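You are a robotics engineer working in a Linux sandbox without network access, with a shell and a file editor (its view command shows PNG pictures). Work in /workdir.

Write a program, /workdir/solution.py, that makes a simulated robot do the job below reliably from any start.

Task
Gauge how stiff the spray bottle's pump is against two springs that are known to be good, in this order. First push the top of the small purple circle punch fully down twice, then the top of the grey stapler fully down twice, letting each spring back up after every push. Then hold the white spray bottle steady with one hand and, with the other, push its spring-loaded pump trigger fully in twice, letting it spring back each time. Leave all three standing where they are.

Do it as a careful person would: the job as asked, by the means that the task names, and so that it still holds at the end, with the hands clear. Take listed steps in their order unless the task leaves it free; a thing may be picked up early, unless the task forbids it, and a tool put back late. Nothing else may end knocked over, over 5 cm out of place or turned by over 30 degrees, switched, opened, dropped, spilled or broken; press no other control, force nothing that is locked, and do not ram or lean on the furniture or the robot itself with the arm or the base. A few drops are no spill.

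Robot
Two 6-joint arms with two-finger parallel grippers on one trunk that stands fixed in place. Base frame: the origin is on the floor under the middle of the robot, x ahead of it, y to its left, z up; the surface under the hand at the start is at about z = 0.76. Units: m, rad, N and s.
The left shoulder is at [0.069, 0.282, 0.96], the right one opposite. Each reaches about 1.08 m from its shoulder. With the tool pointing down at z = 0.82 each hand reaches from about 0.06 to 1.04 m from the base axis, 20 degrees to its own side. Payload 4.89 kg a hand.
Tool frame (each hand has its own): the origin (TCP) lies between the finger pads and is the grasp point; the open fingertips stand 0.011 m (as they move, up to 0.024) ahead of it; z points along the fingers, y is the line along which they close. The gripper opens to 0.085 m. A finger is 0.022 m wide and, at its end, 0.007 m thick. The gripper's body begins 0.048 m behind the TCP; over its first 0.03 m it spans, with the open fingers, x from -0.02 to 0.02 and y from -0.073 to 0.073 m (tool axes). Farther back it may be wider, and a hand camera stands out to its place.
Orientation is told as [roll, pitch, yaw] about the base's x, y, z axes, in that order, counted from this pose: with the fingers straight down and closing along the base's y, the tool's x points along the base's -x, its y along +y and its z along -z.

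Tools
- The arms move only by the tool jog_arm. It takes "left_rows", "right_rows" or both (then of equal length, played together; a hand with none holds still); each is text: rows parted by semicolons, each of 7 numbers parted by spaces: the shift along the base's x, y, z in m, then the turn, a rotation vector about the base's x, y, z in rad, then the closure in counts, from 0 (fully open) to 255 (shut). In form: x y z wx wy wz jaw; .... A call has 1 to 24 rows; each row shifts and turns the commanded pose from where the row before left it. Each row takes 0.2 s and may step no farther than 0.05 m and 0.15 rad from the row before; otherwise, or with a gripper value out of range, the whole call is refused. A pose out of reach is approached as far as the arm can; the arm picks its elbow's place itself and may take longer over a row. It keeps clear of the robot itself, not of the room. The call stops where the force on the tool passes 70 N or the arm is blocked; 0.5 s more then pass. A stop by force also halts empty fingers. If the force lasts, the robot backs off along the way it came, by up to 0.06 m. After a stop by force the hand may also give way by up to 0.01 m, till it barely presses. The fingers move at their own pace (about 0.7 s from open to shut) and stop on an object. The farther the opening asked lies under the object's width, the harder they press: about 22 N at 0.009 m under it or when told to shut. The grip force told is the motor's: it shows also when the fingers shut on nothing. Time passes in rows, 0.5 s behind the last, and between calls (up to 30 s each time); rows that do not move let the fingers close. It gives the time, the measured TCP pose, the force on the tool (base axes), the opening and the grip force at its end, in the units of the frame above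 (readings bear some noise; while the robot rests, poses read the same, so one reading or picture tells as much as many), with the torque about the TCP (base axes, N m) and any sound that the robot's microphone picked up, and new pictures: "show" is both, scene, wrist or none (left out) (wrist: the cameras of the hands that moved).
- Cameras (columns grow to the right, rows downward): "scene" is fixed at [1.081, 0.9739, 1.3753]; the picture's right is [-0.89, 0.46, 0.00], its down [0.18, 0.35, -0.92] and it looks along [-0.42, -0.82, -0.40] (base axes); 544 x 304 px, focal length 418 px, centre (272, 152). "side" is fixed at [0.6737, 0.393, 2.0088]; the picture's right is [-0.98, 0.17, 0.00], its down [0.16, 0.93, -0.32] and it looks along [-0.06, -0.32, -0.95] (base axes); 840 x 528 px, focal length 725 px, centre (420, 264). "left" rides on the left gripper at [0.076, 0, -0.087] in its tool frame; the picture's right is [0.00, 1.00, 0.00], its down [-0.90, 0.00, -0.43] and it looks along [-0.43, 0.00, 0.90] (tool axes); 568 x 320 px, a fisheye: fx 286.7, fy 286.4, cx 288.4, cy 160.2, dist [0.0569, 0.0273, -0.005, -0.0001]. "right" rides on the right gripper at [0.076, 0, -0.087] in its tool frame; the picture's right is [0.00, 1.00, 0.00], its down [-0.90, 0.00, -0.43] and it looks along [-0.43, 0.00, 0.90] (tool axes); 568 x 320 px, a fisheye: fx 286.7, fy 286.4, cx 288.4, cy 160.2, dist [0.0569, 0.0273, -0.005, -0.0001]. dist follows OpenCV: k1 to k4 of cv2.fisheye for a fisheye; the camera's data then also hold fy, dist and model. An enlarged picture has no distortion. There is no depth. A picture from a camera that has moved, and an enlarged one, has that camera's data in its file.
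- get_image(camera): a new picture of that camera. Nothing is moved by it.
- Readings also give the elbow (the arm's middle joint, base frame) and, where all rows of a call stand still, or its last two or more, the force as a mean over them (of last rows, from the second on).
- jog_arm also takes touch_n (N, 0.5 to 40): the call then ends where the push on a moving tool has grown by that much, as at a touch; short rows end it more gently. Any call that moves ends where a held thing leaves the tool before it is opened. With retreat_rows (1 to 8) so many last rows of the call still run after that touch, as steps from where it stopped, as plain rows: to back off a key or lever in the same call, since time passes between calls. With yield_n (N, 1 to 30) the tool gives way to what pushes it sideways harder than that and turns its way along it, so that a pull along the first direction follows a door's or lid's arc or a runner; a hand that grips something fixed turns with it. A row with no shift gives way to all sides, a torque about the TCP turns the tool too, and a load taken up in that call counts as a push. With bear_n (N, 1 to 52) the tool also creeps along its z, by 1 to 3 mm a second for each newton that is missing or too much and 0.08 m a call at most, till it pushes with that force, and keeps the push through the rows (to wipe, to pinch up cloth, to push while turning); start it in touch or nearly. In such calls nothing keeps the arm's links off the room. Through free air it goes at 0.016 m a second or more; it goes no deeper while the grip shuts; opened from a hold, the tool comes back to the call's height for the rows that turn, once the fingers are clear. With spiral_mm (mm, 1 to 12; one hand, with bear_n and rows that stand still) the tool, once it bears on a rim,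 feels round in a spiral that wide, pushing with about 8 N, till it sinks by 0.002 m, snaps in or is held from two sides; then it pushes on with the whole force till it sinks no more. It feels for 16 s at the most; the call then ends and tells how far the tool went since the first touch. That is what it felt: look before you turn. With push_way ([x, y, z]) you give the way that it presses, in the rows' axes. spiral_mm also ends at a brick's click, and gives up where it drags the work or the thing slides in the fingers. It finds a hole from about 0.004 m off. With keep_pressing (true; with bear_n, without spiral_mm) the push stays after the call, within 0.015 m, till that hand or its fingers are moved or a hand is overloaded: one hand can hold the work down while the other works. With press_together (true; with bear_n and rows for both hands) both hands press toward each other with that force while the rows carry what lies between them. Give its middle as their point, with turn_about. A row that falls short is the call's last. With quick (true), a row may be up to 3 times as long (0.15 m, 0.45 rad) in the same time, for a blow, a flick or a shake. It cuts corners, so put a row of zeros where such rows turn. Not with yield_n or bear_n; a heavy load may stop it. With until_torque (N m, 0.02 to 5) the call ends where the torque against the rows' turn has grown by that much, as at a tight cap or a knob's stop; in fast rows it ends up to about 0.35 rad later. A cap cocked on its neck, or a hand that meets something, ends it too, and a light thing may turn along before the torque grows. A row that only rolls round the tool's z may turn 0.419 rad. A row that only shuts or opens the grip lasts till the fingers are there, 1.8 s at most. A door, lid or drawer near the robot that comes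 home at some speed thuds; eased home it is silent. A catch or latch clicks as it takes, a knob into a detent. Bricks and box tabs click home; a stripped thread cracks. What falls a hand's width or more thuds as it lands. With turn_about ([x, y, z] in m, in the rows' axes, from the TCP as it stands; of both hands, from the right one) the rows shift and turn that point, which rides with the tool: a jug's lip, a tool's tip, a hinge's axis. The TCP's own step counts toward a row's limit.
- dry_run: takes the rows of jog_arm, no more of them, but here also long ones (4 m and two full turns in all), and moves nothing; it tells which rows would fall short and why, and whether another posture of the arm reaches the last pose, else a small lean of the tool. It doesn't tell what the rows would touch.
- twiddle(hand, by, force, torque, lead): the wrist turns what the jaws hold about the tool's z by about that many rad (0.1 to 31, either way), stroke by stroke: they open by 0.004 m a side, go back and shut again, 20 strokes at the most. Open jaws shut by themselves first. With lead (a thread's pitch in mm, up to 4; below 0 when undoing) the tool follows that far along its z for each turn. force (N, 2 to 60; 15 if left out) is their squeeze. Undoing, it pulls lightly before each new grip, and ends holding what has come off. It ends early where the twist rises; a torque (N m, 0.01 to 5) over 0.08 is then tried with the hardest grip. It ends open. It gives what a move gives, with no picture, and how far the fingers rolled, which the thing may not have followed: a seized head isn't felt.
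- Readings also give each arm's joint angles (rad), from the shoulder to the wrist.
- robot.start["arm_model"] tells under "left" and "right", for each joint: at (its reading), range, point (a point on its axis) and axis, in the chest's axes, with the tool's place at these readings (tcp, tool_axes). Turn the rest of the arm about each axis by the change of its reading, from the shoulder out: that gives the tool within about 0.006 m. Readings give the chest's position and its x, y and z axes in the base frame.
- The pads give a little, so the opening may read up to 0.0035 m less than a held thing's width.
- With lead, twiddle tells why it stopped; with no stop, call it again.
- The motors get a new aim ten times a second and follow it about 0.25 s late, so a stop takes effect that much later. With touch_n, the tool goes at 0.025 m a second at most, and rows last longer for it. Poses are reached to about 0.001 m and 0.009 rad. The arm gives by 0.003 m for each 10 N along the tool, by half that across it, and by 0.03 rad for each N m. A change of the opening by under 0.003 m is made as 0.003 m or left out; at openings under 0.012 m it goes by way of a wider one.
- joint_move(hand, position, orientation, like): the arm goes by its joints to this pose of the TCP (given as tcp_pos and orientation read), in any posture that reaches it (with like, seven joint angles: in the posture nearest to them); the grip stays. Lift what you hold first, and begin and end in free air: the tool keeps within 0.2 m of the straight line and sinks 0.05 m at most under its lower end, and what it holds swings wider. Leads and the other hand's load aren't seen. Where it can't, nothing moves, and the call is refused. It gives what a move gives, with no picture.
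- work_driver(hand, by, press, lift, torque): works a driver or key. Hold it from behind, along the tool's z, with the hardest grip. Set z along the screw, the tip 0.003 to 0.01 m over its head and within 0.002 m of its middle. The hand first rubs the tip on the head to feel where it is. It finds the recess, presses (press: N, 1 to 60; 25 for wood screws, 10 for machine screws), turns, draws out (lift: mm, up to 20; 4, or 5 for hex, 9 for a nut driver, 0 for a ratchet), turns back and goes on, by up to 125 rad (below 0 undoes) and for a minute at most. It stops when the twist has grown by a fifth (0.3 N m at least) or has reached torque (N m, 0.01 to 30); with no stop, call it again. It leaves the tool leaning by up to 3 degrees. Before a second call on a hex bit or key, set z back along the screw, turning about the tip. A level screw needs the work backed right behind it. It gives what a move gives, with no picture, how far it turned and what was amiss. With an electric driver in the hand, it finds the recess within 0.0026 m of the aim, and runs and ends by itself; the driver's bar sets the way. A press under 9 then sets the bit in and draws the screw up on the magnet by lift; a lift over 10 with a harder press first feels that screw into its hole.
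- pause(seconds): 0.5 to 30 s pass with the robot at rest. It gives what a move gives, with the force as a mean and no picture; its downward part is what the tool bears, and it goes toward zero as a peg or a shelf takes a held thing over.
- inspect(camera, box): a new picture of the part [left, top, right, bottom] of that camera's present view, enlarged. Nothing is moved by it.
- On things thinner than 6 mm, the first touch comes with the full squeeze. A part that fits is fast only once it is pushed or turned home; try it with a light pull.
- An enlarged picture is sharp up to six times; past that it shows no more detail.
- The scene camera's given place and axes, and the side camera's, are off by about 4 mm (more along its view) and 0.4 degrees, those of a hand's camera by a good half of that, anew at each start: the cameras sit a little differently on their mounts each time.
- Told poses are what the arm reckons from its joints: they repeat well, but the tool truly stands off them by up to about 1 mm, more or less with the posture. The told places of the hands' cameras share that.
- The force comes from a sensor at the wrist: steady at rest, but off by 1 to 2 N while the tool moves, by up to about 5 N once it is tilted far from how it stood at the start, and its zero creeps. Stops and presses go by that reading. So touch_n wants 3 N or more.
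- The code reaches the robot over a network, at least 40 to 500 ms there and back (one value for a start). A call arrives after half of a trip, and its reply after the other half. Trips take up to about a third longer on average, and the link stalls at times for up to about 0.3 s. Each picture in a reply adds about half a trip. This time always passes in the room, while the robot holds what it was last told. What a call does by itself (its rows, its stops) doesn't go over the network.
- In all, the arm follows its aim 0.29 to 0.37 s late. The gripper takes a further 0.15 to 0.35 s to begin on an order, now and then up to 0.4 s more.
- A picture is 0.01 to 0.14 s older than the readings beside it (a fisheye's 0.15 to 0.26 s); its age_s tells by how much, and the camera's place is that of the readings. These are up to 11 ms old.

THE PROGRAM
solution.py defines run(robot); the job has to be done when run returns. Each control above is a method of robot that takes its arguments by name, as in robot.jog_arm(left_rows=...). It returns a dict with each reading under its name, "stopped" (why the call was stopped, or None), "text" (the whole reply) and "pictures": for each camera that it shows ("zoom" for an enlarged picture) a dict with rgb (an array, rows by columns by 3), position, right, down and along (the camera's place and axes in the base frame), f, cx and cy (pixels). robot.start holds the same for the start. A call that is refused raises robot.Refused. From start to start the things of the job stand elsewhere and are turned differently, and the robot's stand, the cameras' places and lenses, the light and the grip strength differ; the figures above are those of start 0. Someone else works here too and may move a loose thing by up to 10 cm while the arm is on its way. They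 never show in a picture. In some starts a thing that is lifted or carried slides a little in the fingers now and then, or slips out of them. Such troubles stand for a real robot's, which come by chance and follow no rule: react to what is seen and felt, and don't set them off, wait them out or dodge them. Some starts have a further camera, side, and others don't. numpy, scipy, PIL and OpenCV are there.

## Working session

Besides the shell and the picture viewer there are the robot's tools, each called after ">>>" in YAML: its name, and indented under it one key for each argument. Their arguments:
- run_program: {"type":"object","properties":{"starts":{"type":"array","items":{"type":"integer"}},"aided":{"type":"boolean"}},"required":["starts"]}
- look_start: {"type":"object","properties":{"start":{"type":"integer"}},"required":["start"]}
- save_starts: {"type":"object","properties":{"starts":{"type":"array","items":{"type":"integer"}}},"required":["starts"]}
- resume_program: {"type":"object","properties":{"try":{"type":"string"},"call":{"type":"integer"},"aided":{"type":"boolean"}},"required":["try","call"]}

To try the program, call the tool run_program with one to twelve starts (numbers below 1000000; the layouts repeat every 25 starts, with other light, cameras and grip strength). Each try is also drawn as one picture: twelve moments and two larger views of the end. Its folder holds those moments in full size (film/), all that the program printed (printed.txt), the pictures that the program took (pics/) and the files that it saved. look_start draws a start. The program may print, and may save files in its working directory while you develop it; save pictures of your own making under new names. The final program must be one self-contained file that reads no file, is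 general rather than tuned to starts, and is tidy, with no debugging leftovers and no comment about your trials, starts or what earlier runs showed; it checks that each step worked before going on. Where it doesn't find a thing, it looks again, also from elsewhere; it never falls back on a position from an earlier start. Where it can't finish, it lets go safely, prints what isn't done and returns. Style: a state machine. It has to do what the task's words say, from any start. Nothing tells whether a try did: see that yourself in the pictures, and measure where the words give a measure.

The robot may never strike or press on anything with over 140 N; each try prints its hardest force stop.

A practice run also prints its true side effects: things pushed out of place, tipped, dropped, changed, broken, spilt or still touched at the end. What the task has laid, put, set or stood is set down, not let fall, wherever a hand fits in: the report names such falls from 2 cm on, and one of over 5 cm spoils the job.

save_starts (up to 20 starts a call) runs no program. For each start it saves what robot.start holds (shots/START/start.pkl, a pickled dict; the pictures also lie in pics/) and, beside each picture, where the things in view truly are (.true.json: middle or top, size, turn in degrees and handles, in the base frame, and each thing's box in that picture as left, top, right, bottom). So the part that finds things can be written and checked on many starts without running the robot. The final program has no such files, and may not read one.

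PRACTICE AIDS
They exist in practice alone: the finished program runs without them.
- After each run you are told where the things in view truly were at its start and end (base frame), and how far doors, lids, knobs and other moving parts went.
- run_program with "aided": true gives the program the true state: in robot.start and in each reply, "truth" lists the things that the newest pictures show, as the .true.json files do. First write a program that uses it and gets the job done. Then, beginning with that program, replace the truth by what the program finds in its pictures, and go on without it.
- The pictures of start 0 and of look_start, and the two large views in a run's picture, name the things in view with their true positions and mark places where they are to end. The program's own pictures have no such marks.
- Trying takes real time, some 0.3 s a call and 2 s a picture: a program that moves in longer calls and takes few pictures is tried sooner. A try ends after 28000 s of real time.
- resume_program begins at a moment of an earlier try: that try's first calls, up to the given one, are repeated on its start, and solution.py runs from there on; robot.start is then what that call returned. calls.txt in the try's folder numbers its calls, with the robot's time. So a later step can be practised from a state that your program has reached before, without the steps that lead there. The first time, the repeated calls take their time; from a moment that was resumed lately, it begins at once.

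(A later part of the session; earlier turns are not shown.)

>>> run_program:
  starts: [5024,731214,88097,412619,960046,250315]

```text
start 5024: the program ran to its end; ended at 277 s after 174 calls; force stops 0; side effects: none; picture: runs/021_start5024/film.png
truly, at the start (base frame, m): punch lever middle [0.652, 0.05, 0.801], turned to -0.0 degrees (shut 0.0, open 8.0); stapler arm middle [0.655, 0.249, 0.801], turned to -0.0 degrees (shut 0.0, open 9.0); spray bottle middle [0.571, -0.103, 0.895], turned 49.0 degrees; spray bottle trigger middle [0.547, -0.131, 0.985], turned to -0.0 degrees (shut 0.0, open 20.0); stapler middle [0.655, 0.25, 0.776], turned -90.0 degrees; circle punch middle [0.655, 0.05, 0.775], turned -90.0 degrees; bone folder middle [0.843, 0.322, 0.763], turned -4.0 degrees; swing-out ruler middle [0.819, -0.112, 0.773], turned to 0.0 degrees (shut 88.0, open 0.0); orange box blank middle [0.865, 0.435, 0.76], its own corners [[0.76, 0.501, 0.761], [0.754, 0.38, 0.761], [0.97, 0.369, 0.761], [0.976, 0.49, 0.761]], 100% lying open
truly, at the end (base frame, m): punch lever middle [0.653, 0.05, 0.801], turned to -0.0 degrees (shut 0.0, open 8.0); stapler arm middle [0.655, 0.247, 0.801], turned to -0.0 degrees (shut 0.0, open 9.0); spray bottle middle [0.573, -0.099, 0.895], turned 49.0 degrees; spray bottle trigger middle [0.549, -0.127, 0.985], turned to -0.0 degrees (shut 0.0, open 20.0)
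truly, parts that move: punch lever turns from 0 (shut) to 8 (open) degrees: -0 at the start, -0 to 8.5 on the way, -0 at the end; stapler arm turns from 0 (shut) to 9 (open) degrees: -0 at the start, -0 to 9 on the way, -0 at the end; spray bottle trigger turns from 0 (shut) to 20 (open) degrees: -0 at the start, -0 to 20 on the way, -0 at the end; swing-out ruler turns from 88 (shut) to 0 (open) degrees: 0 at the start, 0 to 0 on the way, 0 at the end; clear guide rail turns from 0 (shut) to 92 (open) degrees: 91 at the start, 91 to 91 on the way, 91 at the end; punch ram slides from 0 (shut) to 11 (open) mm: -0 at the start, -0 to -0 on the way, -0 at the end
circle punch: 2 full pushes of 11 mm, 15.8 N when fully in, 0.99 N/mm
stapler: 2 full pushes of 15 mm, 5.1 N when fully in, 0.20 N/mm
spray bottle: 2 full pushes of 12 mm, 11.0 N when fully in, 0.30 N/mm

start 731214: the program ran to its end; ended at 316 s after 178 calls; force stops 0; side effects: none; picture: runs/021_start731214/film.png
truly, at the start (base frame, m): punch lever middle [0.702, 0.05, 0.801], turned to -0.0 degrees (shut 0.0, open 8.0); stapler arm middle [0.705, 0.248, 0.801], turned to -0.0 degrees (shut 0.0, open 9.0); spray bottle middle [0.726, -0.056, 0.895], turned 114.0 degrees; spray bottle trigger middle [0.741, -0.09, 0.985], turned to -0.0 degrees (shut 0.0, open 20.0); stapler middle [0.705, 0.25, 0.776], turned -90.0 degrees; circle punch middle [0.705, 0.05, 0.775], turned -90.0 degrees
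truly, at the end (base frame, m): punch lever middle [0.703, 0.05, 0.801], turned to -0.0 degrees (shut 0.0, open 8.0); stapler arm middle [0.705, 0.247, 0.801], turned to -0.0 degrees (shut 0.0, open 9.0); spray bottle middle [0.725, -0.056, 0.895], turned 115.0 degrees; spray bottle trigger middle [0.74, -0.089, 0.985], turned to -0.0 degrees (shut 0.0, open 20.0)
truly, parts that move: punch lever turns from 0 (shut) to 8 (open) degrees: -0 at the start, -0 to 8.5 on the way, -0 at the end; stapler arm turns from 0 (shut) to 9 (open) degrees: -0 at the start, -0 to 9 on the way, -0 at the end; spray bottle trigger turns from 0 (shut) to 20 (open) degrees: -0 at the start, -0 to 20 on the way, -0 at the end; swing-out ruler turns from 88 (shut) to 0 (open) degrees: 0 at the start, 0 to 0 on the way, 0 at the end; clear guide rail turns from 0 (shut) to 92 (open) degrees: 91 at the start, 91 to 91 on the way, 91 at the end; punch ram slides from 0 (shut) to 11 (open) mm: -0 at the start, -0 to -0 on the way, -0 at the end; orange ink pad lid turns from 0 (shut) to 150 (open) degrees: -0 at the start, -0 to -0 on the way, -0 at the end
circle punch: 2 full pushes of 11 mm, 15.0 N when fully in, 0.91 N/mm
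stapler: 2 full pushes of 15 mm, 5.5 N when fully in, 0.23 N/mm
spray bottle: 2 full pushes of 11 mm, 12.1 N when fully in, 0.42 N/mm

start 88097: the program ran to its end; ended at 313 s after 177 calls; force stops 0; side effects: none; picture: runs/021_start88097/film.png
truly, at the start (base frame, m): punch lever middle [0.602, 0.0, 0.801], turned to -0.0 degrees (shut 0.0, open 8.0); stapler arm middle [0.605, 0.198, 0.801], turned to -0.0 degrees (shut 0.0, open 9.0); spray bottle middle [0.499, -0.002, 0.895], turned -102.0 degrees; spray bottle trigger middle [0.506, 0.034, 0.985], turned to -0.0 degrees (shut 0.0, open 20.0); swing-out ruler middle [0.769, -0.162, 0.773], turned to 0.0 degrees (shut 88.0, open 0.0); punch ram middle [0.58, 0.0, 0.785], slid to -0.0 (shut 0.0, open 0.011); circle punch middle [0.605, 0.0, 0.775], turned -90.0 degrees; orange box blank middle [0.815, 0.385, 0.76], its own corners [[0.71, 0.451, 0.761], [0.704, 0.33, 0.761], [0.92, 0.319, 0.761], [0.926, 0.439, 0.761]], 100% lying open; scored card base middle [0.81, 0.545, 0.76], its own corners [[0.7, 0.611, 0.761], [0.705, 0.471, 0.761], [0.92, 0.479, 0.761], [0.916, 0.618, 0.761]], 100% lying open; folded paper slip middle [0.867, -0.301, 0.769], its own corners [[0.824, -0.282, 0.762], [0.859, -0.348, 0.762], [0.861, -0.347, 0.763], [0.826, -0.281, 0.763]], 52% lying open; paper offcut middle [0.855, -0.321, 0.76], its own corners [[0.791, -0.316, 0.76], [0.829, -0.38, 0.76], [0.919, -0.326, 0.76], [0.881, -0.262, 0.76]], 100% lying open; folded scrap paper middle [0.863, -0.312, 0.763], its own corners [[0.804, -0.289, 0.76], [0.856, -0.375, 0.76], [0.856, -0.375, 0.761], [0.805, -0.289, 0.761]], 51% lying open; pulpboard coaster middle [0.735, -0.44, 0.761], turned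 -88.0 degrees; bone folder middle [0.793, 0.272, 0.763], turned -4.0 degrees; rubber stamp middle [0.822, -0.455, 0.773], turned -81.0 degrees; stapler middle [0.605, 0.2, 0.776], turned -90.0 degrees
truly, at the end (base frame, m): punch lever middle [0.603, 0.0, 0.801], turned to -0.0 degrees (shut 0.0, open 8.0); stapler arm middle [0.605, 0.197, 0.801], turned to -0.0 degrees (shut 0.0, open 9.0); spray bottle middle [0.497, -0.004, 0.895], turned -101.0 degrees; spray bottle trigger middle [0.504, 0.032, 0.985], turned to -0.0 degrees (shut 0.0, open 20.0)
truly, parts that move: punch lever turns from 0 (shut) to 8 (open) degrees: -0 at the start, -0 to 8.5 on the way, -0 at the end; stapler arm turns from 0 (shut) to 9 (open) degrees: -0 at the start, -0 to 9 on the way, -0 at the end; spray bottle trigger turns from 0 (shut) to 20 (open) degrees: -0 at the start, -0 to 20 on the way, -0 at the end; swing-out ruler turns from 88 (shut) to 0 (open) degrees: 0 at the start, 0 to 0 on the way, 0 at the end; punch ram slides from 0 (shut) to 11 (open) mm: -0 at the start, -0 to 9.5 on the way, -0 at the end; clear guide rail turns from 0 (shut) to 92 (open) degrees: 91 at the start, 91 to 91 on the way, 91 at the end
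circle punch: 2 full pushes of 12 mm, 15.3 N when fully in, 0.91 N/mm
stapler: 2 full pushes of 15 mm, 5.7 N when fully in, 0.30 N/mm
spray bottle: 2 full pushes of 11 mm, 13.3 N when fully in, 0.53 N/mm

start 412619: the program ran to its end; ended at 298 s after 185 calls; force stops 0; side effects: none; picture: runs/021_start412619/film.png
truly, at the start (base frame, m): punch lever middle [0.652, -0.05, 0.801], turned to -0.0 degrees (shut 0.0, open 8.0); stapler arm middle [0.655, 0.149, 0.801], turned to -0.0 degrees (shut 0.0, open 9.0); spray bottle middle [0.656, -0.43, 0.895], turned -157.0 degrees; spray bottle trigger middle [0.69, -0.416, 0.985], turned to -0.0 degrees (shut 0.0, open 20.0); stapler middle [0.655, 0.15, 0.776], turned -90.0 degrees; circle punch middle [0.655, -0.05, 0.775], turned -90.0 degrees; bone folder middle [0.843, 0.222, 0.763], turned -4.0 degrees; pulpboard coaster middle [0.785, -0.49, 0.761], turned -88.0 degrees; swing-out ruler middle [0.819, -0.212, 0.773], turned to 0.0 degrees (shut 88.0, open 0.0)
truly, at the end (base frame, m): punch lever middle [0.653, -0.05, 0.801], turned to -0.0 degrees (shut 0.0, open 8.0); stapler arm middle [0.656, 0.147, 0.801], turned to -0.0 degrees (shut 0.0, open 9.0); spray bottle middle [0.655, -0.431, 0.895], turned -157.0 degrees; spray bottle trigger middle [0.689, -0.416, 0.985], turned to -0.0 degrees (shut 0.0, open 20.0)
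truly, parts that move: punch lever turns from 0 (shut) to 8 (open) degrees: -0 at the start, -0 to 8.5 on the way, -0 at the end; stapler arm turns from 0 (shut) to 9 (open) degrees: -0 at the start, -0 to 9 on the way, -0 at the end; spray bottle trigger turns from 0 (shut) to 20 (open) degrees: -0 at the start, -0 to 20 on the way, -0 at the end; swing-out ruler turns from 88 (shut) to 0 (open) degrees: 0 at the start, 0 to 0 on the way, 0 at the end; clear guide rail turns from 0 (shut) to 92 (open) degrees: 91 at the start, 91 to 91 on the way, 91 at the end; punch ram slides from 0 (shut) to 11 (open) mm: -0 at the start, -0 to -0 on the way, -0 at the end; orange ink pad lid turns from 0 (shut) to 150 (open) degrees: -0 at the start, -0 to -0 on the way, -0 at the end
circle punch: 2 full pushes of 11 mm, 15.4 N when fully in, 0.90 N/mm
stapler: 2 full pushes of 15 mm, 5.1 N when fully in, 0.31 N/mm
spray bottle: 2 full pushes of 12 mm, 11.2 N when fully in, 0.53 N/mm

start 960046: the program ran to its end; ended at 295 s after 175 calls; force stops 0; side effects: none; picture: runs/021_start960046/film.png
truly, at the start (base frame, m): punch lever middle [0.702, 0.0, 0.801], turned to -0.0 degrees (shut 0.0, open 8.0); stapler arm middle [0.705, 0.198, 0.801], turned to -0.0 degrees (shut 0.0, open 9.0); spray bottle middle [0.573, -0.073, 0.895], turned -113.0 degrees; spray bottle trigger middle [0.587, -0.039, 0.985], turned to -0.0 degrees (shut 0.0, open 20.0); stapler middle [0.705, 0.2, 0.776], turned -90.0 degrees; bone folder middle [0.893, 0.272, 0.763], turned -4.0 degrees; orange box blank middle [0.915, 0.385, 0.76], its own corners [[0.81, 0.451, 0.761], [0.804, 0.33, 0.761], [1.02, 0.319, 0.761], [1.026, 0.439, 0.761]], 100% lying open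; circle punch middle [0.705, 0.0, 0.775], turned -90.0 degrees; swing-out ruler middle [0.869, -0.162, 0.773], turned to 0.0 degrees (shut 88.0, open 0.0); scored card base middle [0.91, 0.545, 0.76], its own corners [[0.8, 0.611, 0.761], [0.805, 0.471, 0.761], [1.02, 0.479, 0.761], [1.016, 0.618, 0.761]], 100% lying open; pulpboard coaster middle [0.835, -0.44, 0.761], turned -88.0 degrees
truly, at the end (base frame, m): punch lever middle [0.702, 0.0, 0.801], turned to -0.0 degrees (shut 0.0, open 8.0); stapler arm middle [0.705, 0.197, 0.801], turned to -0.0 degrees (shut 0.0, open 9.0); spray bottle middle [0.572, -0.074, 0.895], turned -113.0 degrees; spray bottle trigger middle [0.587, -0.04, 0.985], turned to -0.0 degrees (shut 0.0, open 20.0)
truly, parts that move: punch lever turns from 0 (shut) to 8 (open) degrees: -0 at the start, -0 to 8.5 on the way, -0 at the end; stapler arm turns from 0 (shut) to 9 (open) degrees: -0 at the start, -0 to 9 on the way, -0 at the end; spray bottle trigger turns from 0 (shut) to 20 (open) degrees: -0 at the start, -0 to 20 on the way, -0 at the end; swing-out ruler turns from 88 (shut) to 0 (open) degrees: 0 at the start, 0 to 0 on the way, 0 at the end; clear guide rail turns from 0 (shut) to 92 (open) degrees: 91 at the start, 91 to 91 on the way, 91 at the end; punch ram slides from 0 (shut) to 11 (open) mm: -0 at the start, -0 to -0 on the way, -0 at the end
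circle punch: 2 full pushes of 12 mm, 13.6 N when fully in, 0.75 N/mm
stapler: 2 full pushes of 16 mm, 5.3 N when fully in, 0.21 N/mm
spray bottle: 2 full pushes of 12 mm, 10.7 N when fully in, 0.28 N/mm

start 250315: the program ran to its end; ended at 348 s after 179 calls; force stops 0; side effects: none; picture: runs/021_start250315/film.png
truly, at the start (base frame, m): punch lever middle [0.652, -0.05, 0.801], turned to -0.0 degrees (shut 0.0, open 8.0); stapler arm middle [0.655, 0.149, 0.801], turned to -0.0 degrees (shut 0.0, open 9.0); spray bottle middle [0.555, -0.489, 0.895], turned -135.0 degrees; spray bottle trigger middle [0.58, -0.463, 0.985], turned to -0.0 degrees (shut 0.0, open 20.0); stapler middle [0.655, 0.15, 0.776], turned -90.0 degrees; circle punch middle [0.655, -0.05, 0.775], turned -90.0 degrees; bone folder middle [0.843, 0.222, 0.763], turned -4.0 degrees; pulpboard coaster middle [0.785, -0.49, 0.761], turned -88.0 degrees; swing-out ruler middle [0.819, -0.212, 0.773], turned to 0.0 degrees (shut 88.0, open 0.0); orange box blank middle [0.865, 0.335, 0.76], its own corners [[0.76, 0.401, 0.761], [0.754, 0.28, 0.761], [0.97, 0.269, 0.761], [0.976, 0.39, 0.761]], 100% lying open
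truly, at the end (base frame, m): punch lever middle [0.653, -0.05, 0.801], turned to -0.0 degrees (shut 0.0, open 8.0); stapler arm middle [0.655, 0.147, 0.801], turned to -0.0 degrees (shut 0.0, open 9.0); spray bottle middle [0.553, -0.491, 0.895], turned -135.0 degrees; spray bottle trigger middle [0.579, -0.465, 0.985], turned to -0.0 degrees (shut 0.0, open 20.0)
truly, parts that move: punch lever turns from 0 (shut) to 8 (open) degrees: -0 at the start, -0 to 8.5 on the way, -0 at the end; stapler arm turns from 0 (shut) to 9 (open) degrees: -0 at the start, -0 to 9 on the way, -0 at the end; spray bottle trigger turns from 0 (shut) to 20 (open) degrees: -0 at the start, -0 to 20 on the way, -0 at the end; swing-out ruler turns from 88 (shut) to 0 (open) degrees: 0 at the start, 0 to 0 on the way, 0 at the end; clear guide rail turns from 0 (shut) to 92 (open) degrees: 91 at the start, 91 to 91 on the way, 91 at the end; punch ram slides from 0 (shut) to 11 (open) mm: -0 at the start, -0 to -0 on the way, -0 at the end; orange ink pad lid turns from 0 (shut) to 150 (open) degrees: -0 at the start, -0 to -0 on the way, -0 at the end
circle punch: 2 full pushes of 11 mm, 15.2 N when fully in, 0.92 N/mm
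stapler: 2 full pushes of 15 mm, 5.5 N when fully in, 0.29 N/mm
spray bottle: 2 full pushes of 12 mm, 11.3 N when fully in, 0.44 N/mm
```

```bash
cd /workdir; md5sum solution.py runs/021_start250315/solution.py runs/016_start5000/solution.py runs/018_start5012/solution.py; grep -cE "DBG|pickle|truth" solution.py; cat runs/016_*/printed.txt runs/018_*/printed.txt runs/021_*/printed.txt | grep -vc "2 full pushes"; cat runs/016_*/printed.txt runs/018_*/printed.txt runs/021_*/printed.txt | awk -F'[ ,]+' '/full pushes/{n=$1; for(i=1;i<=NF;i++) if($i=="N/mm") {s[n]+=$(i-1); c[n]++}} END{for(k in s) print k, c[k], s[k]/c[k]}'
```

```text
2d36cb159771e68439d738d7a55cdc4f  solution.py
2d36cb159771e68439d738d7a55cdc4f  runs/021_start250315/solution.py
2d36cb159771e68439d738d7a55cdc4f  runs/016_start5000/solution.py
2d36cb159771e68439d738d7a55cdc4f  runs/018_start5012/solution.py
0
0
stapler: 30 0.243333
circle 30 0.888
spray 30 0.421667
```

View /workdir/runs/021_start250315/film.png

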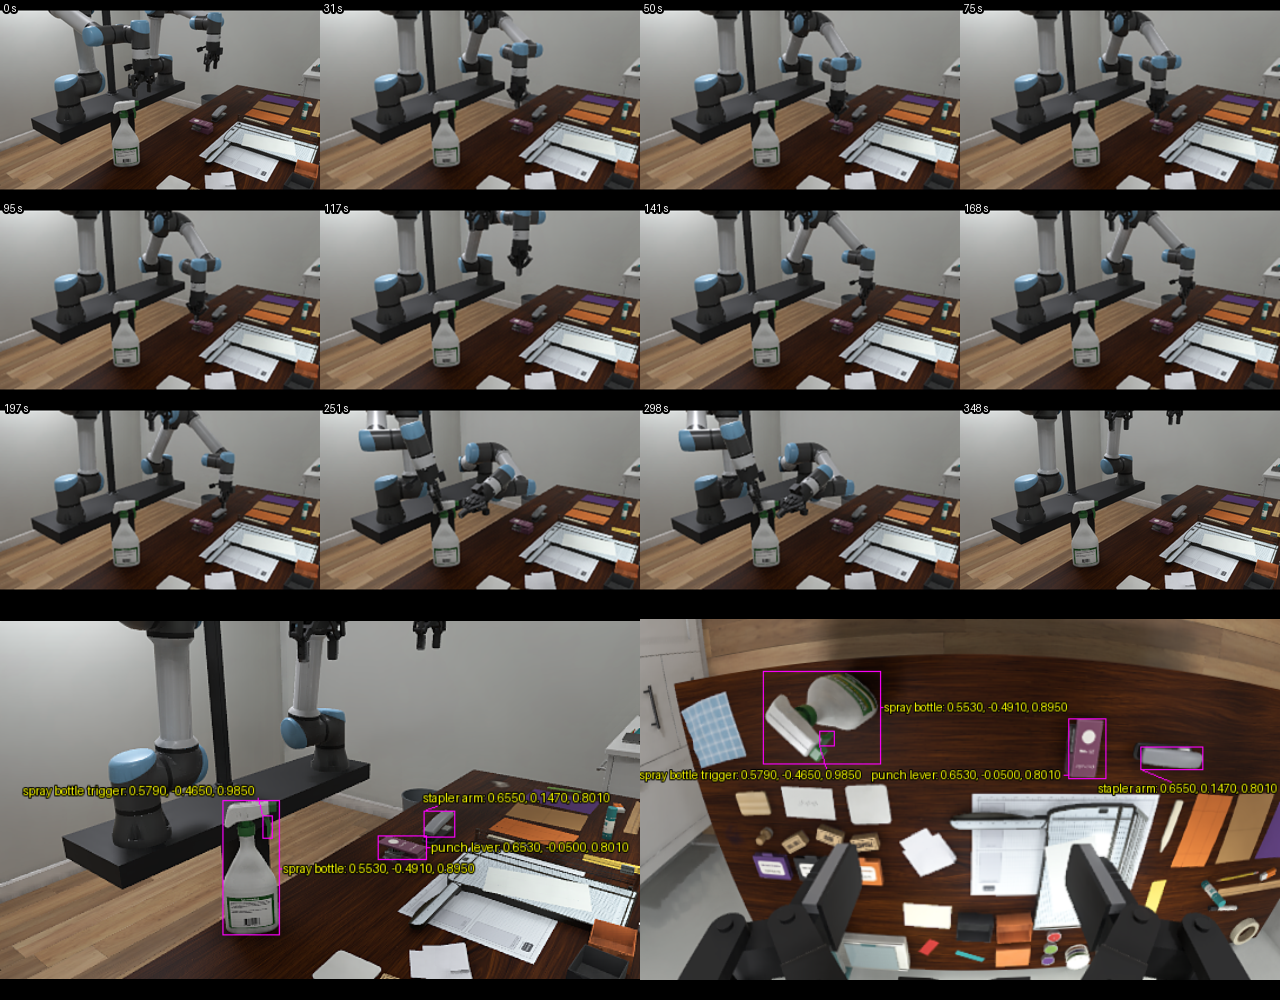

